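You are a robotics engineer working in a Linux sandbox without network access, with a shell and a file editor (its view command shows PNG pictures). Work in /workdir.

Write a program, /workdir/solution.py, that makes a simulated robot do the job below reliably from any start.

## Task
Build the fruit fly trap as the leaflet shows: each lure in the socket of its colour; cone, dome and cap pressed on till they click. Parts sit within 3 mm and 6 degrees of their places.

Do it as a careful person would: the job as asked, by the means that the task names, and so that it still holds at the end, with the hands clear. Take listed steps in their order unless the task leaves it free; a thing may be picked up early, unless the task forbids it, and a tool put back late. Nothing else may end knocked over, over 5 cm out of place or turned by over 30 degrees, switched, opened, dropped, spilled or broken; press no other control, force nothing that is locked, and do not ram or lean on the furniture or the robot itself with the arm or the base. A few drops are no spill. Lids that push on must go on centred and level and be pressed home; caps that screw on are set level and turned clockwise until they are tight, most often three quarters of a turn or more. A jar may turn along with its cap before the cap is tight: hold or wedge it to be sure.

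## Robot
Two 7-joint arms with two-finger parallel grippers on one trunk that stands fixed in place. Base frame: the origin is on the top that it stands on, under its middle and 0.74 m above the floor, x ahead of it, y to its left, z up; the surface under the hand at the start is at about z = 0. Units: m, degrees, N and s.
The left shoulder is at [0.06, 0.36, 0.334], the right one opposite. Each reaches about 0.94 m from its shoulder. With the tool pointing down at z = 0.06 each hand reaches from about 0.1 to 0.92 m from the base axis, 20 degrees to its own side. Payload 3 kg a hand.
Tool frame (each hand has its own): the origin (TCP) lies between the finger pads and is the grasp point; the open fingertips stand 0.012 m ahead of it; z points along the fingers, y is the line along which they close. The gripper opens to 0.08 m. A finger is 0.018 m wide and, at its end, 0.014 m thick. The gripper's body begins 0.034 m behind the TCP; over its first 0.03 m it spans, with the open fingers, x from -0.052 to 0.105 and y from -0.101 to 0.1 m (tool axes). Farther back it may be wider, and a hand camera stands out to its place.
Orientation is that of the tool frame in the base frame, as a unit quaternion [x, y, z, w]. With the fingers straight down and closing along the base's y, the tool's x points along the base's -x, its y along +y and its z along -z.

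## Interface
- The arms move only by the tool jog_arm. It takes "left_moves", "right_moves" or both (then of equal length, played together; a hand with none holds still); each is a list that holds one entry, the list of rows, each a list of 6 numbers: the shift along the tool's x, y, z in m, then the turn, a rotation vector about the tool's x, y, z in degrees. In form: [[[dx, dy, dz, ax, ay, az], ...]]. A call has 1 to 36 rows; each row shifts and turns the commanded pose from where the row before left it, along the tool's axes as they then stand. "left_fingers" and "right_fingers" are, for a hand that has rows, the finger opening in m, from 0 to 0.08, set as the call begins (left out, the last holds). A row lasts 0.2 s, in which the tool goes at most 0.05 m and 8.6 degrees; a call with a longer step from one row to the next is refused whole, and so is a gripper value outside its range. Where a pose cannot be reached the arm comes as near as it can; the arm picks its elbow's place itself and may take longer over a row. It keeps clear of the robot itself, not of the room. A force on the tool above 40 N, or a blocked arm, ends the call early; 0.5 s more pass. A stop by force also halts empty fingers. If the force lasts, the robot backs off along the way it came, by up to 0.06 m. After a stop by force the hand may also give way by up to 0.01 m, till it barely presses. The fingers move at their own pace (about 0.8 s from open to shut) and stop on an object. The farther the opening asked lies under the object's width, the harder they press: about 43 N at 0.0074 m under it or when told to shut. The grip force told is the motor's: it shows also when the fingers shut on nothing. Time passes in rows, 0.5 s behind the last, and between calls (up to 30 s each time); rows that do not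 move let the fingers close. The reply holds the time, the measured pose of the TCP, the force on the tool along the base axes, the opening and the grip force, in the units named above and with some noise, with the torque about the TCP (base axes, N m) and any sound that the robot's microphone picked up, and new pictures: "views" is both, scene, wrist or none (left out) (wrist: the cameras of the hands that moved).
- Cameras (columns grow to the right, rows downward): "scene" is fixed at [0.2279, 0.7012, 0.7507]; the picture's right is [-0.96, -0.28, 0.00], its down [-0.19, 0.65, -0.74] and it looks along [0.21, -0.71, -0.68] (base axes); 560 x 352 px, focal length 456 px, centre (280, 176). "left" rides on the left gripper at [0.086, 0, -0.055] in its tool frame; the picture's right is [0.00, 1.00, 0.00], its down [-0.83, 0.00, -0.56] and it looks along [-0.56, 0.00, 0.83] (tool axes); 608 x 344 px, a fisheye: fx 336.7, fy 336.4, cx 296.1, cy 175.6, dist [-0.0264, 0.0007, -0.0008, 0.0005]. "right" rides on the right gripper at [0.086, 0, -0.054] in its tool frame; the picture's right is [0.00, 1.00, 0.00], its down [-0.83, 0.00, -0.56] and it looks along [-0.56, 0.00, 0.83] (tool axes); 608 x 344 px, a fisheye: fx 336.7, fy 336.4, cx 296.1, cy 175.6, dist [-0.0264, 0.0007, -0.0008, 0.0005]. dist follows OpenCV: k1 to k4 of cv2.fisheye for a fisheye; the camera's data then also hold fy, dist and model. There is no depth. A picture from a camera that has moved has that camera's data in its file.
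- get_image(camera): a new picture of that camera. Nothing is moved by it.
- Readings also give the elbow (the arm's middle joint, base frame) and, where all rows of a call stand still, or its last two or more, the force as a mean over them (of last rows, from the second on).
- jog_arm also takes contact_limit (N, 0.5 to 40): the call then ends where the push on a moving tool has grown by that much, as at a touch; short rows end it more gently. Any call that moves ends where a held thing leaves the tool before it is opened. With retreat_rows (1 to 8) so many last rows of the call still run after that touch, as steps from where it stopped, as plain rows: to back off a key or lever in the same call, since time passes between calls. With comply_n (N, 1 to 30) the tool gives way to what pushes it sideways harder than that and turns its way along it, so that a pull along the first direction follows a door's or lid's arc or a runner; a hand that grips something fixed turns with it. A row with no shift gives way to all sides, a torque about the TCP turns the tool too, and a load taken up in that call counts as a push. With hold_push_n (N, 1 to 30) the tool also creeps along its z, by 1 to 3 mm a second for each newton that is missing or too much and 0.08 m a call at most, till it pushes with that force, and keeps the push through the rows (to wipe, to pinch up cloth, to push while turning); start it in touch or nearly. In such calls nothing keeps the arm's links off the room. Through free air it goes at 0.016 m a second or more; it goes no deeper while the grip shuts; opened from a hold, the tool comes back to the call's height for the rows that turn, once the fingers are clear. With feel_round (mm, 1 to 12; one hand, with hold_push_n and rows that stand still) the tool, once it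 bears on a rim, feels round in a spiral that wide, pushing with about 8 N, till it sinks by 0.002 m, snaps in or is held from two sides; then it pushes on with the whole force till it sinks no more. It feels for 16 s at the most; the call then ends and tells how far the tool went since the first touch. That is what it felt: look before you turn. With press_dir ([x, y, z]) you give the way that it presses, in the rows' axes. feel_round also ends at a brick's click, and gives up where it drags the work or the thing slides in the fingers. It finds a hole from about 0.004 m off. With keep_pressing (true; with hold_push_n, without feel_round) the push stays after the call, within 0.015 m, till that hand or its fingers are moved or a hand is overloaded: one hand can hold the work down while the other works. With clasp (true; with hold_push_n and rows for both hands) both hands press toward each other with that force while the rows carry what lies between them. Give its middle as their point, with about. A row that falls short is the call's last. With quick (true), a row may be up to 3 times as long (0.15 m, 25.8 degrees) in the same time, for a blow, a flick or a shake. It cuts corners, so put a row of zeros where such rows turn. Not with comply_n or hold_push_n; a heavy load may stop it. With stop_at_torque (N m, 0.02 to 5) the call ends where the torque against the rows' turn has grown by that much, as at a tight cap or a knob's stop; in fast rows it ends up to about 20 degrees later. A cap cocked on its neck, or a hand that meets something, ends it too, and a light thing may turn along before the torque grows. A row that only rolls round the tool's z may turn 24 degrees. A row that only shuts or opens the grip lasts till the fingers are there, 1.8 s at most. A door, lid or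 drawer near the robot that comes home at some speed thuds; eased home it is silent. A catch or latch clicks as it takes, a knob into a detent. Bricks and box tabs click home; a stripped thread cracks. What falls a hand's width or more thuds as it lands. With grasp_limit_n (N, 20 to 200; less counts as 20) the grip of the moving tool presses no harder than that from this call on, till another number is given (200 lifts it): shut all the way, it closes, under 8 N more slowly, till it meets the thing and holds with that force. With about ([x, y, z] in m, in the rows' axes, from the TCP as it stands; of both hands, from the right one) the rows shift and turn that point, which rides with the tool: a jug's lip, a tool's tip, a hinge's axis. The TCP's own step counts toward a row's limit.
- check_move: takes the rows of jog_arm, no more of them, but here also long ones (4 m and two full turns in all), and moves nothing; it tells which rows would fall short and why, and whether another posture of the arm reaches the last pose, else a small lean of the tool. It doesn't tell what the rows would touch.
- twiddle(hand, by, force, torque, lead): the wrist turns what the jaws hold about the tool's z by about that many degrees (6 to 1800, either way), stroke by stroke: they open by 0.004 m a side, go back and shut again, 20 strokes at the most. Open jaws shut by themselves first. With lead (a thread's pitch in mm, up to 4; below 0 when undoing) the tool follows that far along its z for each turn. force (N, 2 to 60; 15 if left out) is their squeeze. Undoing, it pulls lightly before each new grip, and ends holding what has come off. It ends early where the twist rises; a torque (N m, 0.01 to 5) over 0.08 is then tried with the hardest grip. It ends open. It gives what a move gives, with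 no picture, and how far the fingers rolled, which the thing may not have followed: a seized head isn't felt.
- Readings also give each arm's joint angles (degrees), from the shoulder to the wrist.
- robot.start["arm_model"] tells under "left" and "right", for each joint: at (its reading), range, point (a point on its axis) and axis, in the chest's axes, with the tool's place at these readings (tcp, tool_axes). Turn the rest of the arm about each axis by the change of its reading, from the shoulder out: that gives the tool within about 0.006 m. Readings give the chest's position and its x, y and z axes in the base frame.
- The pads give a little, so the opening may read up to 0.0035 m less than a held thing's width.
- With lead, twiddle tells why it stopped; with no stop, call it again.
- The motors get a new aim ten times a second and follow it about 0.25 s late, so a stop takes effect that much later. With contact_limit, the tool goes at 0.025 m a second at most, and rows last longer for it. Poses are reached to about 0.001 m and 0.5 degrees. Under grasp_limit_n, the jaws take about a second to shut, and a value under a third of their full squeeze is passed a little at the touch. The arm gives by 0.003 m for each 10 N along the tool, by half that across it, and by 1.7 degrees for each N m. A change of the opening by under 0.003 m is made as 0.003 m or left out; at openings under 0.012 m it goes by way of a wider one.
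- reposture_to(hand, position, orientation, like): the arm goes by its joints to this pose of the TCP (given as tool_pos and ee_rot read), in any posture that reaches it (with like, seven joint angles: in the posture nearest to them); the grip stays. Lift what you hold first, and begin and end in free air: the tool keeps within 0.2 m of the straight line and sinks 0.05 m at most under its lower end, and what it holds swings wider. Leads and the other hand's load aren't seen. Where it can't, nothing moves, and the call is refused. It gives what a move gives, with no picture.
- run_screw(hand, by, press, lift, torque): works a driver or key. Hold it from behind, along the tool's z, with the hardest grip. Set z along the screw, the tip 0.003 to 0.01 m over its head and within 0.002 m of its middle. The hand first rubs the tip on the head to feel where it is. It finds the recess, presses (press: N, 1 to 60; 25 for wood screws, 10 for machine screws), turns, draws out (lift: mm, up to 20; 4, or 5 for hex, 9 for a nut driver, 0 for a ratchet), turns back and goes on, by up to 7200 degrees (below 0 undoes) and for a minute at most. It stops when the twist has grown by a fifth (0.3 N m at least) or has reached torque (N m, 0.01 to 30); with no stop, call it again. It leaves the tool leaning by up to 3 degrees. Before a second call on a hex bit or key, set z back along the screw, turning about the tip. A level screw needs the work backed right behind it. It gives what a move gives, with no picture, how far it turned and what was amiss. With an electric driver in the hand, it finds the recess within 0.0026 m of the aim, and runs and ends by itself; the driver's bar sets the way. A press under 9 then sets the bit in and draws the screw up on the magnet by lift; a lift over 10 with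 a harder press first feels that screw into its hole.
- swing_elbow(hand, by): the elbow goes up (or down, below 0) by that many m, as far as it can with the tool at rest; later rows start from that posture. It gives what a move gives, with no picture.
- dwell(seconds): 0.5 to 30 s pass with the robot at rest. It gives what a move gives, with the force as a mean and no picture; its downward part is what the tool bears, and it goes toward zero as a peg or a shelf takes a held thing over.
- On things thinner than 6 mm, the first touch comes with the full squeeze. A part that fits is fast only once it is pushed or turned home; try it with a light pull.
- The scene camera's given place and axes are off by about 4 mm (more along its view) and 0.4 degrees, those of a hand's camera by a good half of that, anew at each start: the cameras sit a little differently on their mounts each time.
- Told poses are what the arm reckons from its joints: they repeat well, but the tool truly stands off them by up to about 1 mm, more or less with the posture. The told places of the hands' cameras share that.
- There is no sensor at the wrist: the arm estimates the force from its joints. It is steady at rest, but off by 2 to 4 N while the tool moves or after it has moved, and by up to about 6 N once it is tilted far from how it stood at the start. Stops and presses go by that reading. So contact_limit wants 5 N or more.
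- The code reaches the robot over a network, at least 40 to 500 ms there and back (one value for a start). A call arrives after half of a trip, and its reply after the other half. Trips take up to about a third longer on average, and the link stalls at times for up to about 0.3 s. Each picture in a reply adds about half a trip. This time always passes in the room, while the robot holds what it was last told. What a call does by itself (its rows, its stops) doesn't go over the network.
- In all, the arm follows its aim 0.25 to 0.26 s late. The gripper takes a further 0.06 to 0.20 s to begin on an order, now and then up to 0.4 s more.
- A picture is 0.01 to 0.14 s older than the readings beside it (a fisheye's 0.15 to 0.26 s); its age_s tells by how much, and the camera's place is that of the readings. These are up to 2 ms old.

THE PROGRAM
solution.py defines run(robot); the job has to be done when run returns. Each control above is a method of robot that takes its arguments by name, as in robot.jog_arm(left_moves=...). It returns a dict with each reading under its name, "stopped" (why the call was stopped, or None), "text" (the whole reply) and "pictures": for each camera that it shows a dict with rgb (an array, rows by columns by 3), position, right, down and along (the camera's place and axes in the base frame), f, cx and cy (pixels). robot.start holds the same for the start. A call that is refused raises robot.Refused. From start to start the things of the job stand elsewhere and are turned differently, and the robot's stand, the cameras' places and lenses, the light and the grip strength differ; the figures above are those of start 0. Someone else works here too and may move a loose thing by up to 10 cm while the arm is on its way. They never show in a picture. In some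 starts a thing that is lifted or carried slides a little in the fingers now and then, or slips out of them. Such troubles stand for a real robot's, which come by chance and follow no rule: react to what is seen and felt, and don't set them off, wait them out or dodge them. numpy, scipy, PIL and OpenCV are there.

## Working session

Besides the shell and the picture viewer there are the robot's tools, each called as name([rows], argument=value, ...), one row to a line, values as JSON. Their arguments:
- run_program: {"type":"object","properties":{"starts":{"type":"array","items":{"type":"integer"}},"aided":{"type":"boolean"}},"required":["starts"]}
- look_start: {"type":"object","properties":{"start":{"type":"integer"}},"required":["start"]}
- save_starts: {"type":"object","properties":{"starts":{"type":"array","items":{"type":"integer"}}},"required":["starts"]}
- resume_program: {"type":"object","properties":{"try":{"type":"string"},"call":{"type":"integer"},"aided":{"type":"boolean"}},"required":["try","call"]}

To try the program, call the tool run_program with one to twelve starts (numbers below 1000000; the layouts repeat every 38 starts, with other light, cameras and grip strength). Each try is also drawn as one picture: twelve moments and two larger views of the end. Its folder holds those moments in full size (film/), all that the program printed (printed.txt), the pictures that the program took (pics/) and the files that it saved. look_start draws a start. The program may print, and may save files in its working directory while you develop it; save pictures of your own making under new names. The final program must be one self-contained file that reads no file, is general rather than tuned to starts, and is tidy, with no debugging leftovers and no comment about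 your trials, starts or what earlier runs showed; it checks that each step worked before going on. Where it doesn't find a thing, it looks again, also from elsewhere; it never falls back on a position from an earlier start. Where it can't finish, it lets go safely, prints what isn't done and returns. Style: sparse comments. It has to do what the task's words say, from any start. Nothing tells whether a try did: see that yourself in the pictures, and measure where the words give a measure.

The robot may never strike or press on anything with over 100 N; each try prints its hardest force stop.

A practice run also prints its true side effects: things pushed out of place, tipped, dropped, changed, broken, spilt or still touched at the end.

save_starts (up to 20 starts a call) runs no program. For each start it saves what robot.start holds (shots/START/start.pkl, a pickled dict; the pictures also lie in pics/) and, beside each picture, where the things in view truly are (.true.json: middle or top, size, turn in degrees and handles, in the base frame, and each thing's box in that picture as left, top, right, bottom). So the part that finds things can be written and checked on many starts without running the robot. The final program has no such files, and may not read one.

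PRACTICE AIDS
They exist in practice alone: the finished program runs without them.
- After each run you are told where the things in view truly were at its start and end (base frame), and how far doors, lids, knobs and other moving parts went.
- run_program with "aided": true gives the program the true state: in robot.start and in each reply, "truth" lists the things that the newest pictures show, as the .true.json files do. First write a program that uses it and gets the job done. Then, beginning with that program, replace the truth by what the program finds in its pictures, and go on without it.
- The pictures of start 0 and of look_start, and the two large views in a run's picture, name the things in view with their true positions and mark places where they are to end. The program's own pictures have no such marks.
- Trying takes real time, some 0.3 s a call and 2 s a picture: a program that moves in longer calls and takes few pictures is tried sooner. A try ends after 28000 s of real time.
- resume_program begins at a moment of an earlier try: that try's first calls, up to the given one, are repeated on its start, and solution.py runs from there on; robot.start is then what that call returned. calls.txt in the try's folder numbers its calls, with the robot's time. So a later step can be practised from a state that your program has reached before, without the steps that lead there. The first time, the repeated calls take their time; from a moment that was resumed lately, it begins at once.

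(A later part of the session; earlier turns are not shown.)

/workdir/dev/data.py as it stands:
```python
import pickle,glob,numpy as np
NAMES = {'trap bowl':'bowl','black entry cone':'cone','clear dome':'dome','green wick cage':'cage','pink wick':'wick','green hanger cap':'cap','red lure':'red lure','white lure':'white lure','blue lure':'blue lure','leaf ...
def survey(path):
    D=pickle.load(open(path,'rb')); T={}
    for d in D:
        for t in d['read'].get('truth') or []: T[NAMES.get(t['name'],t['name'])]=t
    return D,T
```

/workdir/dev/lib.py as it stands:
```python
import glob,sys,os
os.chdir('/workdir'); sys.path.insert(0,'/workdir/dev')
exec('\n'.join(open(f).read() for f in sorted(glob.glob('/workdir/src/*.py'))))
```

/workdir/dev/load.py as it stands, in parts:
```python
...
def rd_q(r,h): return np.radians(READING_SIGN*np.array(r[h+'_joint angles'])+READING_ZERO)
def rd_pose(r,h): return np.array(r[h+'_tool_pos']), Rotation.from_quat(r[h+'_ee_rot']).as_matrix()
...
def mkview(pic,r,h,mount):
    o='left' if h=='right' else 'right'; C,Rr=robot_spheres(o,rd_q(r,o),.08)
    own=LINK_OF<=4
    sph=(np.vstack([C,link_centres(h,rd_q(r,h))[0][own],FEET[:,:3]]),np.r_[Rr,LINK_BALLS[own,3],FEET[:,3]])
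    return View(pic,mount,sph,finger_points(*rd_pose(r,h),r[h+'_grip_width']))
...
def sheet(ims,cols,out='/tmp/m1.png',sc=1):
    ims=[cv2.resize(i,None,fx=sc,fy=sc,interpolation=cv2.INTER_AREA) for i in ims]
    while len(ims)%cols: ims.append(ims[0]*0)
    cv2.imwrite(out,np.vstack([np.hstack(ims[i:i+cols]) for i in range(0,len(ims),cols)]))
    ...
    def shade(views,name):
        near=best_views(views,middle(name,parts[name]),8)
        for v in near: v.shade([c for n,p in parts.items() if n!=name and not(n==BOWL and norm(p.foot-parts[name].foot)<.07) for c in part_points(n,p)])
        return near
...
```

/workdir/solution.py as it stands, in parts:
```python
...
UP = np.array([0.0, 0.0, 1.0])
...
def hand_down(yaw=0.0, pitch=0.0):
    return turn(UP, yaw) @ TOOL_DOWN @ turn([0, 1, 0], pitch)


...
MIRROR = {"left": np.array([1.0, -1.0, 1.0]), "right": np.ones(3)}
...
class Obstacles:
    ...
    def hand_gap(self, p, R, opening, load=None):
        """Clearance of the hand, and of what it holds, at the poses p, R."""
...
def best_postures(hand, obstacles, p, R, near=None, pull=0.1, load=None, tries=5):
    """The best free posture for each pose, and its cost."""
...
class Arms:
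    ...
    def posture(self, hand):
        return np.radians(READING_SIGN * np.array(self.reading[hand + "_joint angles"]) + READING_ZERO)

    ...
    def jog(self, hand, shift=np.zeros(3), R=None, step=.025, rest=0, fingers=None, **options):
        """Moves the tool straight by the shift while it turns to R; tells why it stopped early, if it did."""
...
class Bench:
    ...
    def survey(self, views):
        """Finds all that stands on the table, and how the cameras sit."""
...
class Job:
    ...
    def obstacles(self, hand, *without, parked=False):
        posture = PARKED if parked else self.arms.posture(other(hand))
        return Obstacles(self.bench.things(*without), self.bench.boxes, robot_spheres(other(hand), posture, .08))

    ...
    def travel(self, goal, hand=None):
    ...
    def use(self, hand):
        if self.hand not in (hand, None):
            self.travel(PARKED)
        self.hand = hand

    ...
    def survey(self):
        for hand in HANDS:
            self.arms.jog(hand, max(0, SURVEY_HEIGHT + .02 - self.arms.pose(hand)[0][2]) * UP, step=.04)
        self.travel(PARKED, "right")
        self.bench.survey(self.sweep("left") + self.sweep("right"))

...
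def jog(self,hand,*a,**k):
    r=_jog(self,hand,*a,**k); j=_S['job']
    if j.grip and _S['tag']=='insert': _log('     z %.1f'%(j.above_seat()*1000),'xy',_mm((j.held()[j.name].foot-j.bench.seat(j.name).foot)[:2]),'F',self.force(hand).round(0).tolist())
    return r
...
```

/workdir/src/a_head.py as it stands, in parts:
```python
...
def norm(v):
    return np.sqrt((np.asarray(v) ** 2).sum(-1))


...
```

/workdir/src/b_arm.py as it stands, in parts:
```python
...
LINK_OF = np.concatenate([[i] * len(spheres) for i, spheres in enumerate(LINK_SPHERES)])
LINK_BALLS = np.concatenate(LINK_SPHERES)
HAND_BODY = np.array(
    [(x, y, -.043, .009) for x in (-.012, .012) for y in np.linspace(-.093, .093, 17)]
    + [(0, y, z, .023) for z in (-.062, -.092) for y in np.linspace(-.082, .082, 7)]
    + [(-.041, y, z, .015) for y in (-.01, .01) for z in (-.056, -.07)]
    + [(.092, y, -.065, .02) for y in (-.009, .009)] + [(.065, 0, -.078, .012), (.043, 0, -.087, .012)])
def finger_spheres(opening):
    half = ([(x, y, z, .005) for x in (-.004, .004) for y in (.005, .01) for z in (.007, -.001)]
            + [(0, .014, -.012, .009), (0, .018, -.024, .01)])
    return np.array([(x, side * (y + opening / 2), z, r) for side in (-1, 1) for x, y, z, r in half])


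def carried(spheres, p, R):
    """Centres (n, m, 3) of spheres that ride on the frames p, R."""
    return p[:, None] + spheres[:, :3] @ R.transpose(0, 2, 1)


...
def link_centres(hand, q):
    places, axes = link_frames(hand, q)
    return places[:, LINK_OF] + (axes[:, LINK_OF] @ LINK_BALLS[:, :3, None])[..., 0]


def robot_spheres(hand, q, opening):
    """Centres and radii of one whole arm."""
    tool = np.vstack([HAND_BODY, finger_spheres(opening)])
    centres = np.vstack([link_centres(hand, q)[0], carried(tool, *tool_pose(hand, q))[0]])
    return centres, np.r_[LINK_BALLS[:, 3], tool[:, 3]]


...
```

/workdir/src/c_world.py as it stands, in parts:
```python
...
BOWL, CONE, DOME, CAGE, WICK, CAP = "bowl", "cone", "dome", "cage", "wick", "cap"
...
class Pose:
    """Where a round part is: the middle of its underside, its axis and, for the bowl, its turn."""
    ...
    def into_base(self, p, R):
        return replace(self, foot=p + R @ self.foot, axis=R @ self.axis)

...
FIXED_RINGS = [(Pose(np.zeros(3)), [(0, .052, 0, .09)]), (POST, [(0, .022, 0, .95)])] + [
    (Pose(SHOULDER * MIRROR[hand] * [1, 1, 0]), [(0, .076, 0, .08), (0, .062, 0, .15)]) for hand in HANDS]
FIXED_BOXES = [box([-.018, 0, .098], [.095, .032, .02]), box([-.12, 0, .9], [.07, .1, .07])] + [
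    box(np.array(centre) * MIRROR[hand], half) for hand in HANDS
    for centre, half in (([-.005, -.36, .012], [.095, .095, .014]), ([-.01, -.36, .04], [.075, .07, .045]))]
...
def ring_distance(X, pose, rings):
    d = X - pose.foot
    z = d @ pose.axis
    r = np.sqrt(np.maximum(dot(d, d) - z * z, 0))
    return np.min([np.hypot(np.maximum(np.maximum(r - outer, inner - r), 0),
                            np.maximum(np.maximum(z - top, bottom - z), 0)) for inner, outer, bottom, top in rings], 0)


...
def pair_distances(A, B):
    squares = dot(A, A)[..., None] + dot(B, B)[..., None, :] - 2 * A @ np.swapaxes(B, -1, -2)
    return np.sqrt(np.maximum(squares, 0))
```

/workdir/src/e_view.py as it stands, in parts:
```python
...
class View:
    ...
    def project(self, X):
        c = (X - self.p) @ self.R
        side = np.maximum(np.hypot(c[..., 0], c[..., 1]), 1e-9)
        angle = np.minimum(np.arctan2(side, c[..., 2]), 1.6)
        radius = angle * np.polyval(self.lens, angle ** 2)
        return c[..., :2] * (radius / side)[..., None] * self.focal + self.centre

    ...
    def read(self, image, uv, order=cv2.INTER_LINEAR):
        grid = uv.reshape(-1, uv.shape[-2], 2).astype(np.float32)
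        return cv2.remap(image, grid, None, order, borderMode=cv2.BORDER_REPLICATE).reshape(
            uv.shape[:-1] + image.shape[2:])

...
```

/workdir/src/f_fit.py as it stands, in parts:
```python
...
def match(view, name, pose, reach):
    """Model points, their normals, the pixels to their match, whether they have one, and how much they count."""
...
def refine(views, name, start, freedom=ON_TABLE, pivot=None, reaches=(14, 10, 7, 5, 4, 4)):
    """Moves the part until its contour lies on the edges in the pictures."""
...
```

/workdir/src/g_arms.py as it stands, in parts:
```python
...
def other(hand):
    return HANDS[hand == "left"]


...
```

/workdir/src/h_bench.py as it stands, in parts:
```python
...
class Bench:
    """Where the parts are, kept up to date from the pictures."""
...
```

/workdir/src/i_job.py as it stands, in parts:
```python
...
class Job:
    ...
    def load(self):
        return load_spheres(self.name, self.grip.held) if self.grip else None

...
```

```bash
cd /workdir && head -48 runs/009_start0/printed.txt | cut -c1-230; echo; head -22 runs/009_start1/printed.txt | cut -c1-330; grep -n "pick blue" -A4 runs/009_start22/printed.txt | head -8 | cut -c1-250; head -1 runs/009_start22/printed.txt
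```

```text
[32 74] survey {'left': [1.4, 2.7, -3.4, 3.6, -2.8, 3.1], 'right': [2.1, 0.3, -1.1, -2.6, 5.0, -1.9]} boxes 12 missing [] 
[32 74] === pick cone right pitch 0 cost 0.2
[35 90]   confirm cone True 0.77 [0.449  0.0726 0.    ] err [-1.0, -1.4, 0.0] tilt 0/0.0
[39 98]   held w 36.6 [-0.8, 1.0, 12.8] err [-1.6, -0.7, 0.0] tilt 0/0.0 | seen 0.49 [0.5, 1.3, 11.7] -0.7 err [-0.5, -1.1, 1.1] tilt 0/0.7
[43 104]   held w 36.6 [-0.8, 1.0, 12.8] err [-1.8, -0.2, 0.3] tilt 0/0.2 | seen 0.61 [0.1, 1.3, 11.7] 1.9 err [-0.6, -0.8, 1.4] tilt 0/1.9
[43 104]   confirm bowl True 0.83 [0.2545 0.1075 0.    ] err [-0.5, -1.5, 0.0] tilt 0/0.0 yaw 0.3
[46 109]   held w 36.6 [-0.8, 1.0, 12.8] err [-1.9, -0.2, -0.4] tilt 0/0.2 | seen 0.40 [0.4, 0.9, 12.3] 2.5 err [-0.1, -0.5, 0.1] tilt 0/2.4
[46 109]   confirm bowl True 0.76 [0.2544 0.1073 0.    ] err [-0.6, -1.7, 0.0] tilt 0/0.0 yaw -0.0
[48 112]      z 1.5 xy [0.7, -0.3] F [2.0, 0.0, 2.0]
[49 114]      z 1.1 xy [1.0, 0.0] F [1.0, -1.0, 6.0]
[50 116]      z 0.9 xy [1.0, 0.3] F [1.0, -2.0, 10.0]
[51 117]      z 0.8 xy [1.2, 0.8] F [0.0, -3.0, 12.0]
[52 119]      z 0.7 xy [1.4, 0.7] F [-1.0, -2.0, 15.0]
[53 120]    .. ['heard: snap']
[53 120]      z 0.1 xy [1.5, 0.6] F [-1.0, -3.0, 18.0]
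[54 122]      z 0.1 xy [1.5, 0.5] F [1.0, 2.0, 5.0]
[57 127]   confirm bowl True 0.87 [0.2556 0.1033 0.    ] err [-0.4, -1.7, 0.0] tilt 0/0.0 yaw -0.1
[57 127]   done cone [([0.256, 0.105, 0.049], 0, [0.034, 0.064]), ([0.256, 0.105, 0.024], 0, [0.0, 0.048])]
[57 127] === pick red lure right pitch -24 cost 1.7
[59 132]   confirm red lure True 0.88 [0.1326 0.2473 0.    ] err [-1.4, -0.7, 0.0] tilt 0/0.0
[61 136]    .. ["right hand out of reach, approached as far as the arm can: row 8 (row 8: the arm would meet the robot's body; short by 0.005 m and 0.0 degrees)"]
[63 140]   held w 15.9 [24.8, 0.6, 63.1] err [-2.5, 0.6, 0.0] tilt 1/0.0 | seen 0.74 [24.1, 0.6, 64.1] 1.2 err [-2.7, 0.8, -0.7] tilt 1/1.2
[66 145]   held w 15.9 [24.8, 0.6, 63.1] err [-2.1, -0.3, -0.5] tilt 1/0.2 | seen 0.71 [23.8, 0.9, 64.5] 1.9 err [-2.6, -0.3, -1.5] tilt 1/1.7
[66 145]   confirm bowl True 0.69 [0.2565 0.103  0.    ] err [0.5, -2.0, 0.0] tilt 0/0.0 yaw -0.0
[69 150]   held w 15.9 [24.8, 0.6, 63.1] err [-2.2, -0.4, 0.2] tilt 1/0.2 | seen 0.57 [24.6, 1.1, 64.3] 1.0 err [-2.6, -0.9, -0.8] tilt 1/0.9
[69 150]   confirm bowl True 0.73 [0.2576 0.1023 0.    ] err [1.6, -2.7, 0.0] tilt 0/0.0 yaw -3.8
[71 153]    .. ["stopped in row 4 (right hand): the force on the tool changed by as much as was asked; the commanded pose now lies on the row's line, as far along as t"]
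[71 153]      z 19.8 xy [0.4, -0.5] F [1.0, -1.0, 1.0]
[72 156]      z 83.7 xy [0.1, -0.9] F [1.0, 0.0, -0.0]
Trying again: the red lure did not go home.
[74 159]   held w 15.9 [24.8, 0.6, 63.1] err [-1.7, 0.4, -0.1] tilt 0/0.2 | seen 0.77 [23.6, 1.0, 64.2] 2.0 err [-2.2, 0.2, -0.7] tilt 0/1.9
[74 159]   confirm bowl True 0.60 [0.2574 0.1027 0.    ] err [1.4, -2.3, 0.0] tilt 0/0.0 yaw -3.4
[77 163]   held w 15.9 [24.8, 0.6, 63.1] err [-2.0, 0.1, -0.4] tilt 1/0.4 | seen 0.62 [24.9, 1.0, 63.9] 0.5 err [-2.1, -0.3, -1.2] tilt 1/0.3
[77 163]   confirm bowl True 0.72 [0.2576 0.1025 0.    ] err [1.6, -2.5, 0.0] tilt 0/0.0 yaw -3.5
[79 166]    .. ["stopped in row 4 (right hand): the force on the tool changed by as much as was asked; the commanded pose now lies on the row's line, as far along as t"]
[79 166]      z 19.7 xy [0.5, -0.2] F [0.0, -0.0, 0.0]
[80 169]      z 84.3 xy [0.4, -0.2] F [1.0, -0.0, -0.0]
Trying again: the red lure did not go home.
[82 171]   held w 15.9 [24.8, 0.6, 63.1] err [-2.0, 0.3, -0.5] tilt 0/0.2 | seen 0.79 [24.1, 1.2, 63.3] 1.4 err [-2.2, -0.2, -0.5] tilt 0/1.4
[82 171]   confirm bowl True 0.64 [0.2577 0.1024 0.    ] err [1.7, -2.6, 0.0] tilt 0/0.0 yaw -4.2
[85 176]   held w 15.9 [24.8, 0.6, 63.1] err [-1.6, -0.2, -0.2] tilt 0/0.4 | seen 0.63 [23.6, 1.1, 64.3] 1.9 err [-2.3, -0.4, -0.8] tilt 0/2.0
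[85 176]   confirm bowl True 0.70 [0.2574 0.1027 0.    ] err [1.4, -2.3, 0.0] tilt 0/0.0 yaw -3.5
[87 179]    .. ["stopped in row 4 (right hand): the force on the tool changed by as much as was asked; the commanded pose now lies on the row's line, as far along as t"]
[87 179]      z 19.9 xy [0.7, 0.9] F [-0.0, 1.0, 1.0]
[88 182]      z 84.3 xy [-0.1, 0.2] F [0.0, -1.0, -1.0]
Trying again: the red lure did not go home.
[90 184]   held w 15.6 [24.8, 0.6, 63.1] err [-2.3, 0.5, -0.9] tilt 0/0.3 | seen 0.79 [23.6, 1.2, 63.8] 1.4 err [-3.1, 0.3, -1.1] tilt 0/1.5
[90 184]   confirm bowl True 0.64 [0.2581 0.1027 0.    ] err [2.1, -2.3, 0.0] tilt 0/0.0 yaw -4.4

[32 70] survey {'left': [1.5, -0.5, 1.9, -2.9, 2.7, -1.3], 'right': [2.5, 0.8, 1.2, 0.6, -0.1, 1.6]} boxes 12 missing [] 
[32 70] === pick cone right pitch 24 cost 1.3
[35 91]   confirm cone True 0.79 [0.2248 0.3228 0.    ] err [-0.2, 0.8, 0.0] tilt 0/0.0
[37 95]    .. ["right hand out of reach, approached as far as the arm can: row 7 (row 7: the arm would meet the robot's body; short by 0.004 m and 0.0 degrees)"]
[38 95]    TRUTH moved cone [0.225, 0.322, 0.015] [0.193, 0.334, 0.015] 0
Trying again: the fingers missed the cone.
[41 103] === pick cone right pitch 24 cost 1.5
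[43 106]    seek cone 1 0.76 [0.193 0.336 0.   ] [0. 0. 1.] err [0.0, 1.9, 0.0] tilt 0/0.0
[43 106]   confirm cone True 0.25 [0.193  0.3359 0.    ] err [0.0, 1.9, 0.0] tilt 0/0.0
[43 106] === pick cone right pitch 36 cost 5.2
[46 112]   confirm cone True 0.74 [0.1926 0.3356 0.    ] err [-0.4, 1.6, 0.0] tilt 0/0.0
[48 115]    .. ["right hand out of reach, approached as far as the arm can: row 3 (row 3: the arm would meet the robot's body; short by 0.005 m and 0.0 degrees)"]
[52 123]    .. ['right hand out of reach, approached as far as the arm can: row 5 (row 5: the arm is stretched; short by 0.008 m and 0.0 degrees)']
Trying again: the fingers missed the cone.
[52 123] === pick cone right pitch 36 cost 5.4
[54 127]   confirm cone True 0.76 [0.1922 0.3357 0.    ] err [-0.8, 1.7, 0.0] tilt 0/0.0
[56 130]    .. ["right hand out of reach, approached as far as the arm can: row 3 (row 3: the arm would meet the robot's body; short by 0.005 m and 0.0 degrees)"]
[60 138]    .. ['right hand out of reach, approached as far as the arm can: row 5 (row 5: the arm is stretched; short by 0.008 m and 0.0 degrees)']
Trying again: the fingers missed the cone.
[60 138] === pick cone right pitch 36 cost 5.7
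[62 142]   confirm cone True 0.75 [0.1922 0.3356 0.    ] err [-0.8, 1.6, 0.0] tilt 0/0.0
[64 145]    .. ["right hand out of reach, approached as far as the arm can: row 2 (row 2: the arm would meet the robot's body; short by 0.003 m and 0.0 degrees)"]
46:[99 171] === pick blue lure right pitch -24 cost 1.4
47-[101 176]   confirm blue lure True 0.85 [0.2089 0.3468 0.    ] err [-1.1, 0.8, 0.0] tilt 0/0.0
48-[103 178]    .. ["right hand out of reach, approached as far as the arm can: row 2 (row 2: the arm would meet the robot's body; short by 0.005 m and 0.0 degrees)"]
49-Trying again: the fingers missed the blue lure.
50:[107 184] === pick blue lure right pitch -24 cost 1.5
51-[109 186]   confirm blue lure True 0.84 [0.2088 0.347  0.    ] err [-1.2, 1.0, 0.0] tilt 0/0.0
52-[111 189]    .. ["right hand out of reach, approached as far as the arm can: row 2 (row 2: the arm would meet the robot's body; short by 0.005 m and 0.0 degrees)"]
53-Trying again: the fingers missed the blue lure.
[32 62] survey {'left': [1.7, 0.1, -1.5, -1.2, -1.4, 1.6], 'right': [3.1, -1.2, 1.6, -2.1, 2.3, 0.5]} boxes 12 missing [] 
```

```bash
cd /workdir && head -112 runs/009_start7/printed.txt | cut -c1-200
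```

```text
[32 61] survey {'left': [0.4, 1.9, -4.9, -1.5, 2.0, -3.5], 'right': [0.8, 2.1, 2.3, -0.6, 0.6, -2.9]} boxes 12 missing [] 
[32 61] === pick cone left pitch 0 cost 0.2
[36 81]   confirm cone True 0.78 [ 0.4286 -0.0159  0.    ] err [-0.4, 0.1, 0.0] tilt 0/0.0
[40 88]   held w 37.2 [0.6, -0.0, 12.1] err [0.1, 0.6, -0.0] tilt 0/0.0 | seen 0.68 [0.8, -0.1, 12.7] -2.5 err [-0.3, 0.3, -0.6] tilt 0/2.5
[44 94]   held w 36.9 [0.6, -0.0, 12.1] err [0.1, 0.7, 0.2] tilt 0/0.3 | seen 0.62 [1.1, -0.0, 11.8] -0.2 err [0.1, 1.2, 0.5] tilt 0/0.3
[44 94]   confirm bowl True 0.81 [ 0.2368 -0.0146 -0.    ] err [-0.2, 0.4, -0.0] tilt 0/0.0 yaw -0.4
[47 97]   held w 36.9 [0.6, -0.0, 12.1] err [0.1, 0.6, -0.1] tilt 0/0.3 | seen 0.59 [1.0, -0.0, 11.1] 4.6 err [0.1, 2.1, 0.9] tilt 0/4.5
[47 97]   confirm bowl True 0.71 [ 0.2368 -0.0148 -0.    ] err [-0.2, 0.2, -0.0] tilt 0/0.0 yaw -0.3
[49 100]    .. ["stopped in row 7 (left hand): the force on the tool changed by as much as was asked; the commanded pose now lies on the row's line, as far along as th"]
[49 100]      z 1.4 xy [-0.0, -0.4] F [0.0, -1.0, 3.0]
[50 101]      z 1.4 xy [-0.0, -0.6] F [-1.0, -1.0, 7.0]
[51 102]      z 1.3 xy [-0.1, -0.8] F [-1.0, 0.0, 10.0]
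[52 104]      z 1.3 xy [0.1, -0.8] F [-1.0, -1.0, 12.0]
[53 105]    .. ['heard: snap']
[53 105]      z 0.3 xy [-0.0, -1.3] F [-2.0, 1.0, 14.0]
[54 106]      z 0.3 xy [0.1, -0.7] F [-1.0, -3.0, 3.0]
[57 110]   confirm bowl True 0.79 [ 0.237  -0.0153 -0.    ] err [-0.0, 0.7, -0.0] tilt 0/0.0 yaw 0.3
[57 110]   done cone [([0.237, -0.016, 0.049], 0, [0.034, 0.064]), ([0.237, -0.016, 0.024], 0, [0.0, 0.048])]
[57 110] === pick red lure left pitch 0 cost 0.2
[59 115]   confirm red lure True 0.82 [ 0.372  -0.0724  0.    ] err [-0.0, 0.6, 0.0] tilt 0/0.0
[63 122]   held w 16.3 [-0.6, 0.2, 60.8] err [-0.3, -0.2, 0.0] tilt 1/0.0 | seen 0.78 [-2.2, 0.2, 61.4] 1.4 err [0.5, 0.2, -0.7] tilt 1/1.4
[66 128]   held w 16.3 [-0.6, 0.2, 60.8] err [0.2, 0.5, -0.1] tilt 1/0.1 | seen 0.72 [-1.8, -0.1, 62.6] 2.2 err [-0.1, 0.4, -1.9] tilt 1/2.2
[66 128]   confirm bowl True 0.87 [ 0.2367 -0.0153 -0.    ] err [-0.3, 0.7, -0.0] tilt 0/0.0 yaw 0.4
[69 131]   held w 16.3 [-0.6, 0.2, 60.8] err [-0.0, 0.4, -0.2] tilt 1/0.1 | seen 0.56 [-1.2, 0.1, 61.1] 1.3 err [-0.2, 0.5, -0.5] tilt 1/1.3
[69 131]   confirm bowl True 0.75 [ 0.2369 -0.0151 -0.    ] err [-0.1, 0.9, -0.0] tilt 0/0.0 yaw 0.5
[71 135]      z -0.2 xy [-0.0, -0.1] F [1.0, -2.0, 4.0]
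[74 139]   confirm bowl True 0.85 [ 0.2365 -0.0149 -0.    ] err [-0.5, 1.1, -0.0] tilt 0/0.0 yaw 0.5
[74 139]   done red lure [([0.244, -0.055, 0.036], 0, [0.004, 0.068]), ([0.237, -0.016, 0.024], 0, [0.0, 0.048])]
[74 139] === pick white lure right pitch 0 cost 0.2
[79 151]   confirm white lure True 0.83 [0.3816 0.1327 0.    ] err [0.6, 0.7, 0.0] tilt 0/0.0
[83 157]   held w 16.3 [-0.9, -0.3, 59.9] err [1.2, 0.5, 0.0] tilt 1/0.0 | seen 0.71 [-0.5, -0.2, 59.1] 1.4 err [0.2, 1.2, 0.8] tilt 1/1.4
[86 162]   held w 16.3 [-0.9, -0.3, 59.9] err [0.2, 0.9, -0.3] tilt 2/0.2 | seen 0.66 [0.4, -0.5, 58.7] 0.6 err [-1.0, -0.1, 0.9] tilt 2/0.5
[86 162]   confirm bowl True 0.87 [ 0.237  -0.0153  0.    ] err [0.0, 0.7, -0.0] tilt 0/0.0 yaw -0.3
[89 166]   held w 16.3 [-0.9, -0.3, 59.9] err [0.3, 0.3, -0.2] tilt 1/0.1 | seen 0.70 [-0.2, -0.6, 58.6] 2.3 err [-1.4, -1.0, 1.1] tilt 1/2.4
[89 166]   confirm bowl True 0.76 [ 0.2364 -0.0156 -0.    ] err [-0.6, 0.4, -0.0] tilt 0/0.0 yaw -0.4
[91 169]      z 0.2 xy [0.2, -1.0] F [-1.0, -0.0, 0.0]
[94 174]   confirm bowl True 0.84 [ 0.2364 -0.0171 -0.    ] err [0.4, -0.1, -0.0] tilt 0/0.0 yaw -0.3
[94 174]   done white lure [([0.267, 0.008, 0.036], 0, [0.004, 0.068]), ([0.236, -0.017, 0.024], 0, [0.0, 0.048])]
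[94 174] === pick blue lure right pitch 0 cost 0.2
[96 178]   confirm blue lure True 0.84 [0.3651 0.3421 0.    ] err [0.1, 1.1, 0.0] tilt 0/0.0
[100 185]   held w 16.3 [-0.2, 0.6, 61.4] err [0.4, 0.9, 0.0] tilt 1/0.0 | seen 0.74 [-1.5, 0.6, 61.5] 1.6 err [0.8, 0.8, -0.1] tilt 1/1.6
[104 192]   held w 16.3 [-0.2, 0.6, 61.4] err [0.4, 1.1, 0.0] tilt 1/0.2 | seen 0.69 [-0.9, 0.5, 61.0] 1.8 err [0.1, 1.2, 0.4] tilt 1/1.7
[104 192]   confirm bowl True 0.85 [ 0.2367 -0.0163 -0.    ] err [0.7, 0.7, -0.0] tilt 0/0.0 yaw 0.5
[107 196]   held w 16.3 [-0.2, 0.6, 61.4] err [0.0, 0.8, -0.5] tilt 1/0.0 | seen 0.62 [-3.8, 0.6, 60.5] 5.4 err [0.6, 0.6, 0.2] tilt 1/5.4
[107 196]   confirm bowl True 0.83 [ 0.2365 -0.0162 -0.    ] err [0.5, 0.8, -0.0] tilt 0/0.0 yaw 0.7
[109 199]    .. ["stopped in row 11 (right hand): the force on the tool changed by as much as was asked; the commanded pose now lies on the row's line, as far along as "]
[109 199]      z -0.0 xy [0.0, 0.1] F [-3.0, 1.0, 1.0]
[112 203]   confirm bowl True 0.89 [ 0.2361 -0.0164 -0.    ] err [0.1, 1.6, -0.0] tilt 0/0.0 yaw -0.2
[112 203]   done blue lure [([0.198, -0.004, 0.036], 0, [0.004, 0.068]), ([0.236, -0.018, 0.024], 0, [0.0, 0.048])]
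[112 203] === pick dome left pitch 0 cost 0.2
[117 216]   confirm dome True 0.77 [ 0.3736 -0.2084  0.    ] err [0.6, 0.6, 0.0] tilt 0/0.0
[121 222]   held w 48.3 [-0.8, 0.3, 99.4] err [1.0, 1.3, -0.0] tilt 0/0.0 | seen 0.75 [-0.9, 0.5, 98.3] 2.8 err [-1.3, 0.2, 1.1] tilt 0/2.8
[124 227]   held w 47.5 [-0.8, 0.3, 99.4] err [1.1, 1.2, 0.1] tilt 0/0.2 | seen 0.68 [2.5, 0.5, 99.0] -1.7 err [-0.4, 0.5, 0.5] tilt 0/1.5
[124 227]   confirm bowl True 0.65 [ 0.2359 -0.017  -0.    ] err [-0.1, 1.0, -0.0] tilt 0/0.0 yaw -0.2
[127 231]   held w 47.5 [-0.8, 0.3, 99.4] err [1.1, 1.8, -0.2] tilt 0/0.1 | seen 0.74 [2.8, 0.4, 99.0] -1.8 err [-0.6, 0.9, 0.2] tilt 0/1.8
[127 231]   confirm bowl True 0.72 [ 0.2361 -0.0171 -0.    ] err [0.1, 0.9, -0.0] tilt 0/0.0 yaw -0.2
[129 233]    .. ["stopped in row 6 (left hand): the force on the tool changed by as much as was asked; the commanded pose now lies on the row's line, as far along as th"]
[129 233]      z 1.7 xy [0.8, -0.1] F [-0.0, 0.0, 7.0]
[130 235]      z 1.6 xy [0.8, -0.2] F [-1.0, 0.0, 4.0]
[131 236]      z 1.6 xy [1.0, -0.1] F [-2.0, 1.0, 10.0]
[132 237]      z 1.5 xy [1.1, -0.3] F [-2.0, 3.0, 12.0]
[133 238]      z 1.0 xy [1.6, -0.6] F [-2.0, 3.0, 18.0]
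[134 240]    .. ['heard: snap']
[134 240]      z 0.2 xy [1.4, -0.9] F [-1.0, 5.0, 19.0]
[135 241]      z 0.3 xy [1.6, -1.1] F [-0.0, 2.0, 5.0]
[138 245]   confirm trap True 0.79 [ 0.2356 -0.0184  0.    ] err [-0.4, 0.6, -0.0] tilt 0/0.0
[138 245]   done dome [([0.236, -0.019, 0.094], 0, [0.04, 0.148]), ([0.236, -0.019, 0.024], 0, [0.0, 0.048])]
[138 245] === pick cage right pitch 0 cost 0.3
[142 256]   confirm cage True 0.77 [ 0.4268 -0.4341  0.    ] err [0.8, -0.1, 0.0] tilt 0/0.0
[146 262]   held w 37.2 [-0.7, 0.2, 52.6] err [0.6, -0.2, 0.0] tilt 0/0.0 | seen 0.74 [1.3, 0.2, 51.5] -1.5 err [0.6, 1.0, 1.1] tilt 0/1.5
[150 268]   held w 37.2 [-0.7, 0.2, 52.6] err [0.7, 0.9, -0.3] tilt 0/0.2 | seen 0.77 [0.8, 0.1, 51.1] -2.2 err [0.2, 0.8, 1.2] tilt 0/2.2
[150 268]   confirm trap True 0.81 [ 0.2363 -0.0183  0.    ] err [0.3, 0.7, -0.0] tilt 0/0.0
[153 271]   held w 37.2 [-0.7, 0.2, 52.6] err [0.3, 0.9, -0.2] tilt 1/0.5 | seen 0.75 [1.0, 0.3, 51.3] -2.3 err [-0.3, 1.0, 1.1] tilt 1/1.9
[153 271]   confirm trap True 0.79 [ 0.2363 -0.0183  0.    ] err [0.3, 0.7, -0.0] tilt 0/0.0
[155 276]      z 1.6 xy [-0.1, 0.1] F [-3.0, -2.0, 0.0]
[158 280]   confirm trap True 0.81 [ 0.2364 -0.0182  0.    ] err [0.4, 0.8, -0.0] tilt 0/0.0
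[158 280]   done cage [([0.236, -0.019, 0.133], 0, [0.106, 0.16]), ([0.236, -0.019, 0.024], 0, [0.0, 0.048])]
[158 280] === pick wick left pitch 0 cost 0.2
[163 292]   confirm wick True 0.87 [ 0.2118 -0.1818  0.    ] err [-0.2, 1.2, 0.0] tilt 0/0.0
[167 299]   held w 17.1 [-0.3, 0.8, 58.7] err [0.2, -0.8, -0.0] tilt 0/0.0 | seen 0.57 [-3.2, 0.4, 61.2] 1.5 err [-1.7, -1.6, -2.5] tilt 0/1.5
[171 305]   held w 17.1 [-0.3, 0.8, 58.7] err [0.1, -0.1, -0.4] tilt 0/0.3 | seen 0.58 [-3.6, 0.6, 62.0] 1.2 err [-2.5, -0.7, -3.7] tilt 0/1.5
[171 305]   confirm trap True 0.84 [ 0.2359 -0.0186  0.    ] err [-0.1, 0.4, -0.0] tilt 0/0.0
[174 308]   held w 17.1 [-0.3, 0.8, 58.7] err [-0.4, -1.0, -0.5] tilt 0/0.2 | seen 0.58 [-3.1, 0.5, 61.3] 1.3 err [-2.5, -1.2, -3.2] tilt 0/1.2
[174 308]   confirm trap True 0.82 [ 0.2356 -0.0183  0.    ] err [-0.4, 0.7, -0.0] tilt 0/0.0
[176 314]      z 5.7 xy [-0.2, -0.6] F [-0.0, -1.0, 1.0]
[179 318]   confirm trap True 0.83 [ 0.2358 -0.0187  0.    ] err [-0.2, 0.3, -0.0] tilt 0/0.0
[179 318]   done wick [([0.236, -0.018, 0.14], 0, [0.11, 0.17]), ([0.236, -0.019, 0.024], 0, [0.0, 0.048])]
[179 318] === pick cap left pitch 12 cost 0.8
[182 325]   confirm cap True 0.88 [ 0.2847 -0.3438  0.    ] err [-0.3, 0.2, 0.5] tilt 0/0.0
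[186 331]   held w 47.1 [-7.0, 0.4, 30.5] err [-0.5, 0.0, 0.5] tilt 0/0.0 | seen 0.77 [-7.3, 0.3, 30.3] 3.2 err [0.2, -0.9, 0.6] tilt 0/3.2
[190 338]   held w 47.1 [-7.0, 0.4, 30.5] err [0.4, 0.2, 1.3] tilt 4/0.3 | seen 0.76 [-6.5, 0.3, 31.5] -0.2 err [0.9, -0.0, 0.4] tilt 4/0.4
[190 338]   confirm trap True 0.84 [ 0.2357 -0.0185  0.    ] err [-0.3, 0.5, -0.0] tilt 0/0.0
[193 341]   held w 47.1 [-7.0, 0.4, 30.5] err [-0.2, -0.1, 1.1] tilt 4/0.4 | seen 0.69 [-5.8, 0.0, 31.1] -0.2 err [1.0, -0.4, 0.8] tilt 4/0.5
[193 341]   confirm trap True 0.86 [ 0.2357 -0.0185  0.    ] err [-0.3, 0.5, -0.0] tilt 0/0.0
[195 346]      z 2.0 xy [-0.2, -0.7] F [1.0, 0.0, 7.0]
[196 347]      z 1.6 xy [-0.2, -0.8] F [-0.0, 2.0, 12.0]
[197 348]      z 1.5 xy [-0.2, -0.9] F [-0.0, 1.0, 15.0]
[198 350]      z 1.1 xy [0.2, -0.9] F [-0.0, 1.0, 17.0]
[199 351]    .. ['heard: snap']
[199 351]      z 0.0 xy [0.9, -1.1] F [1.0, 2.0, 21.0]
[200 352]      z 0.3 xy [0.4, -0.3] F [1.0, -1.0, 6.0]
[203 356]   confirm trap True 0.84 [ 0.2358 -0.0186  0.    ] err [-0.2, 0.4, 0.0] tilt 0/0.0
[203 356]   done cap [([0.236, -0.019, 0.168], 0, [0.14, 0.196]), ([0.236, -0.019, 0.024], 0, [0.0, 0.048])]
[205 361] end cpu 22
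```

```bash
cd /workdir && cat >> dev/load.py <<'E'
def load_pics(run):
    D=pickle.load(open(f'/workdir/runs/{run}/pics.pkl','rb'))
    for d in D: d['pic']['rgb']=cv2.imdecode(d['pic']['rgb'],1)
    return D
def view_of(d,mount=None): return mkview(d['pic'],d['read'],d['cam'],d['mount'] if mount is None else mount)
def truth_of(d): return {NAMES.get(t['name']):t for t in d['read'].get('truth') or []}
def bench_of(d):
    b=Bench(); b.loose={n:Pose(*p) for n,p in d['loose'].items()}; b.seated=d['seated']; return b
def held_of(d): return {d['name']:Pose(*d['held']).into_base(*rd_pose(d['read'],d['cam']))} if d['held'] else {}
def draw(v,name,pose,reach=4,im=None,z=2):
    if im is None: im=cv2.resize(np.clip(v.rgb[:,:,::-1]*1.3,0,255).astype(np.uint8),None,fx=z,fy=z,interpolation=cv2.INTER_CUBIC)
    X,out,off,hit,cn=match(v,name,pose,reach); uv=v.project(X); px=norm(X-v.p)/v.focal[0]; uv2=v.project(X+(px*off)[:,None]*out)
    for a,b,h,c in zip((uv+.5)*z-.5,(uv2+.5)*z-.5,hit,cn):
        if h: cv2.line(im,tuple(a.round().astype(int)),tuple(b.round().astype(int)),(0,0,255),1)
        cv2.circle(im,tuple(a.round().astype(int)),1,(255,255,0) if h else (255,0,255) if c>.5 else (90,90,90),-1)
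    return im
E
cat > dev/t3.py <<'E'
exec(open('/workdir/dev/load.py').read())
D={d['n']:d for d in load_pics('009_start0')}; ims=[]
for n in (66,69):
    d=D[n]; v=view_of(d); b=bench_of(d); b.shade([v],BOWL,held_of(d)); f=refine([v],BOWL,b.loose[BOWL]); print(f)
    ims.append(draw(v,BOWL,f.pose))
sheet(ims,1)
E
python dev/t3.py
```

```text
Fit(pose=Pose(foot=array([2.56455426e-01, 1.02963840e-01, 6.93889390e-18]), axis=array([0., 0., 1.]), yaw=np.float64(32.980596516539144)), score=np.float64(0.6873992359344159))
Fit(pose=Pose(foot=array([2.57642847e-01, 1.02289464e-01, 6.93889390e-18]), axis=array([0., 0., 1.]), yaw=np.float64(29.24377292180741)), score=np.float64(0.7341996113810113))
```

View /tmp/m1.png

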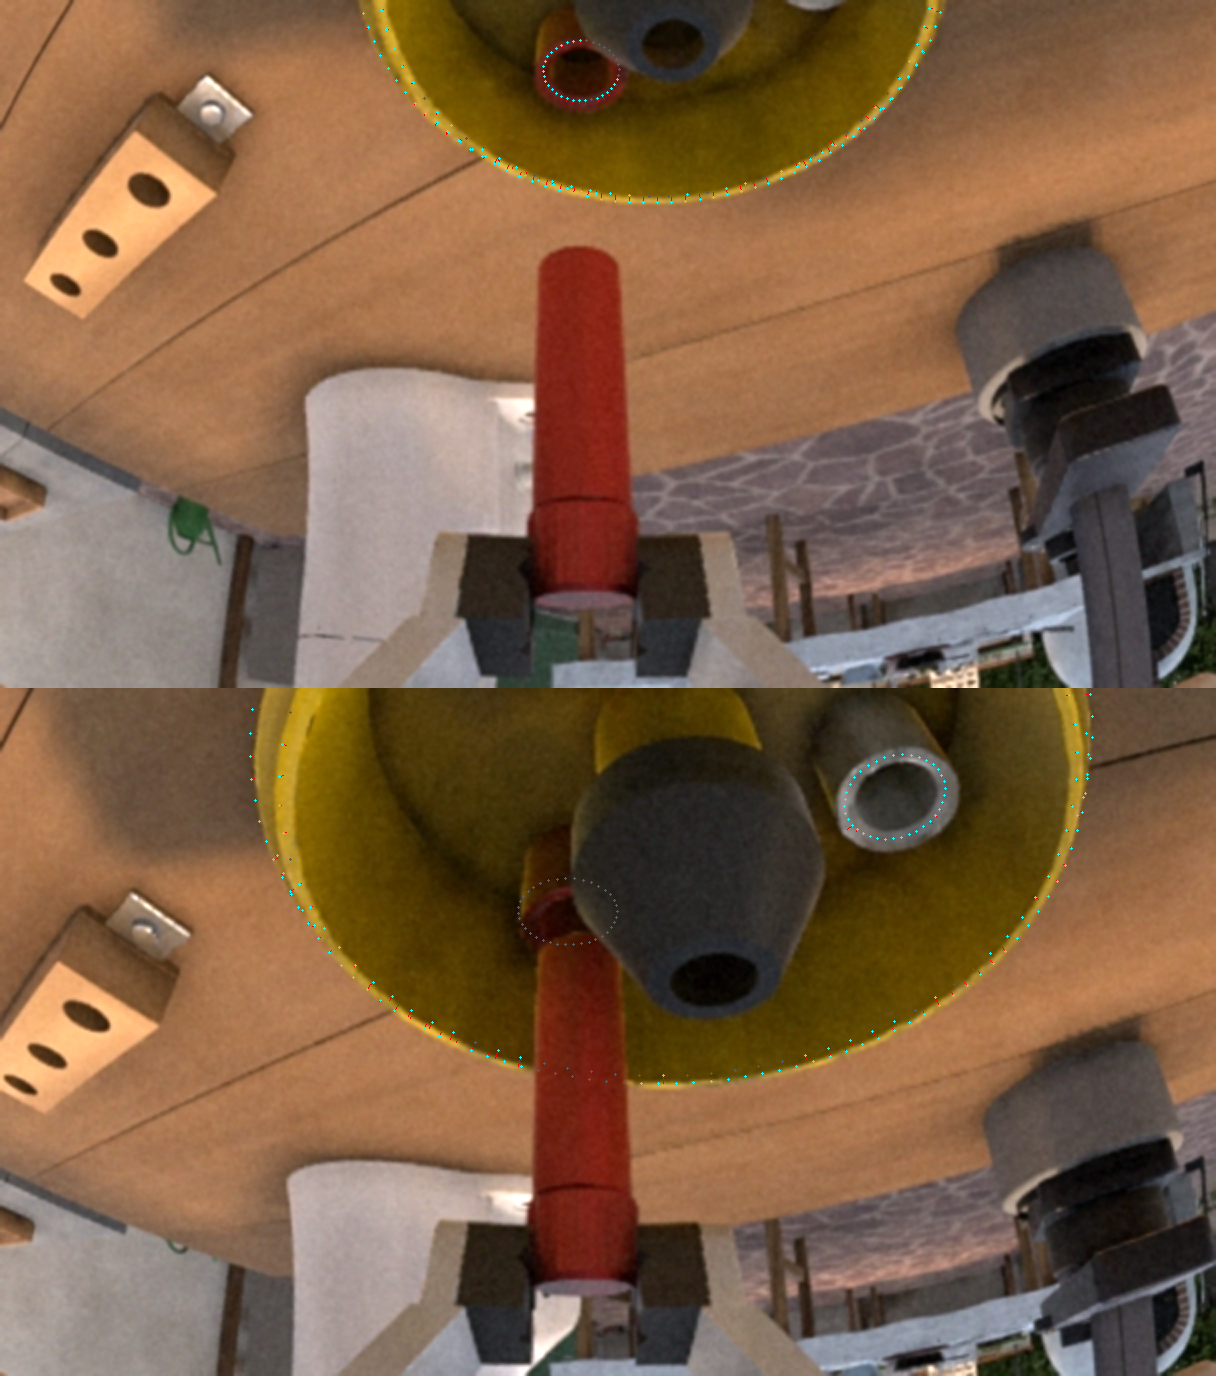

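```bash
cd /workdir && cat > dev/t4.py <<'E'
exec(open('/workdir/dev/load.py').read())
for run,ns in (('009_start0',[63]),('009_start1',[39,50,58,66,82,90]),('009_start22',[105,113])):
    D={d['n']:d for d in load_pics(run)}
    for n in ns:
        if n not in D: print('no',n); continue
        d=D[n]; h=d['cam']; r=d['read']; q=rd_q(r,h); p,R=rd_pose(r,h)
        sp=np.vstack([HAND_BODY,finger_spheres(r[h+'_grip_width'])]); X=carried(sp,p[None],R[None])[0]; L=link_centres(h,q)[0]
        o=other(h); C,Rr=robot_spheres(o,rd_q(r,o),.08); out=[]
        for nm,Y,rr in (('hand',X,sp[:,3]),('link',L[LINK_OF>=2],LINK_BALLS[LINK_OF>=2,3])):
            for i,(pose,rings) in enumerate(FIXED_RINGS):
                g=ring_distance(Y,pose,rings)-rr; out.append((g.min(),nm,'ring%d'%i,g.argmin(),Y[g.argmin()].round(3)))
            for i,(c,hf,_) in enumerate(FIXED_BOXES):
                g=norm(np.maximum(np.abs(Y-c)-hf,0))-rr; out.append((g.min(),nm,'box%d'%i,g.argmin(),Y[g.argmin()].round(3)))
            g=pair_distances(Y,C)-rr[:,None]-Rr; i,j=np.unravel_index(g.argmin(),g.shape); out.append((g.min(),nm,'other%d'%j,i,Y[i].round(3)))
        print(run,n,p,R[:,2].round(2),R[:,0].round(2),np.degrees(q).round()); 
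        for o in sorted(out,key=lambda o:o[0])[:3]: print('    %.3f'%o[0],*o[1:])
E
python dev/t4.py
```

```text
009_start0 63 [0.134  0.246  0.0677] [-0.29  0.29 -0.91] [ 0.64 -0.65 -0.4 ] [  47.   38.   34. -122.    5.  167.  113.]
    0.043 hand ring2 48 [0.131 0.264 0.135]
    0.048 hand box2 68 [0.117 0.238 0.063]
    0.050 hand other4 48 [0.131 0.264 0.135]
009_start1 39 [0.2314 0.3214 0.0296] [-0.39  0.1  -0.91] [-0.88  0.23  0.41] [ 39.  63.  41. -85. -17. 134. 270.]
    0.036 hand ring2 52 [0.174 0.327 0.126]
    0.046 hand other4 52 [0.174 0.327 0.126]
    0.055 link other6 13 [0.22  0.233 0.252]
009_start1 50 [0.2114 0.3407 0.0422] [-0.57 -0.15 -0.81] [-0.78 -0.21  0.59] [ 55.  74.  31. -51.  -1. 100. 236.]
    0.034 hand ring2 53 [0.174 0.34  0.149]
    0.039 hand other4 53 [0.174 0.34  0.149]
    0.048 link other6 12 [0.233 0.27  0.309]
009_start1 58 [0.2112 0.3407 0.0432] [-0.57 -0.15 -0.81] [-0.78 -0.21  0.59] [ 56.  73.  29. -51.   1. 100. 235.]
    0.034 hand ring2 53 [0.174 0.34  0.15 ]
    0.039 hand other4 53 [0.174 0.34  0.15 ]
    0.046 link other6 12 [0.232 0.272 0.31 ]
009_start1 66 [0.2108 0.3415 0.0429] [-0.57 -0.15 -0.81] [-0.78 -0.21  0.59] [ 55.  74.  31. -50.  -0. 100. 236.]
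    0.033 hand ring2 53 [0.174 0.341 0.15 ]
    0.038 hand other4 53 [0.174 0.341 0.15 ]
    0.047 link other6 12 [0.232 0.271 0.31 ]
009_start1 82 [0.2108 0.3402 0.0427] [-0.57 -0.15 -0.81] [-0.78 -0.21  0.59] [ 55.  74.  31. -51.  -0.  99. 236.]
    0.033 hand ring2 53 [0.174 0.34  0.149]
    0.038 hand other4 53 [0.174 0.34  0.149]
    0.047 link other6 12 [0.232 0.271 0.309]
009_start1 90 [0.211  0.3401 0.0419] [-0.57 -0.15 -0.81] [-0.78 -0.21  0.59] [ 55.  74.  31. -50.  -1.  99. 236.]
    0.034 hand ring2 53 [0.174 0.339 0.149]
    0.039 hand other4 53 [0.174 0.339 0.149]
    0.048 link other6 12 [0.233 0.271 0.308]
009_start22 105 [0.2167 0.3341 0.0955] [-0.21  0.35 -0.91] [ 0.46 -0.79 -0.4 ] [  34.   54.   45. -100.  -34.  154.  150.]
    0.040 hand ring2 16 [0.14  0.282 0.14 ]
    0.047 hand other4 16 [0.14  0.282 0.14 ]
    0.050 link other6 13 [0.178 0.177 0.271]
009_start22 113 [0.2164 0.3343 0.0953] [-0.2   0.35 -0.91] [ 0.46 -0.79 -0.41] [  35.   54.   44. -100.  -34.  154.  150.]
    0.040 hand ring2 16 [0.139 0.282 0.139]
    0.047 hand other4 16 [0.139 0.282 0.139]
    0.049 link other6 13 [0.177 0.176 0.27 ]
```

```bash
cd /workdir && cat > dev/exp6.py <<'E'
import pickle
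def run(robot):
    job=Job(robot); job.survey(); rng=np.random.default_rng(int(job.bench.loose[BOWL].foot[0]*1e6)); out=[]; A=job.arms
    for hand in ('right','left'):
        job.use(hand); k=0
        while k<45:
            kind=rng.choice(['other','own','post'],p=[.45,.3,.25]); m=MIRROR[hand]
            c=np.array({'other':[.06,.36,0],'own':[.06,-.36,0],'post':[0,0,0]}[kind])*m
            phi=np.radians(rng.uniform(-100,100) if kind!='post' else rng.uniform(-60,60)); d=np.array([np.cos(phi),np.sin(phi),0])
            R=hand_down(rng.uniform(0,360),rng.choice([0,0,1])*0+rng.uniform(-45,45)*(rng.random()<.7)); z=rng.uniform(.015,.11)
            p=c+.27*d+(z+.17)*UP; ob=job.obstacles(hand)
            (q,),(cost,)=best_postures(hand,ob,p[None],R[None],A.posture(hand)[None])
            if cost>5 or ob.hand_gap(p[None],R[None],.04)[0]<.04: continue
            try: job.travel(q)
            except Setback: continue
            w=rng.choice([.04,.07]); A.jog(hand,fingers=w,rest=3); p,R=A.pose(hand)
            rows=[np.r_[R.T@(-.17*UP),0,0,0].tolist()]+[np.r_[R.T@(-.006*d),0,0,0].tolist()]*35
            r=robot.check_move(**{hand+'_moves':[rows]}); k+=1
            out.append(dict(hand=hand,kind=kind,p=p,R=R,d=d,w=w,q=A.posture(hand),text=r['text']))
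    pickle.dump(out,open('check.pkl','wb')); print(out[0]['text'][:600])
E
cat src/*.py dev/exp6.py > solution.py
```

```text
(no output)
```

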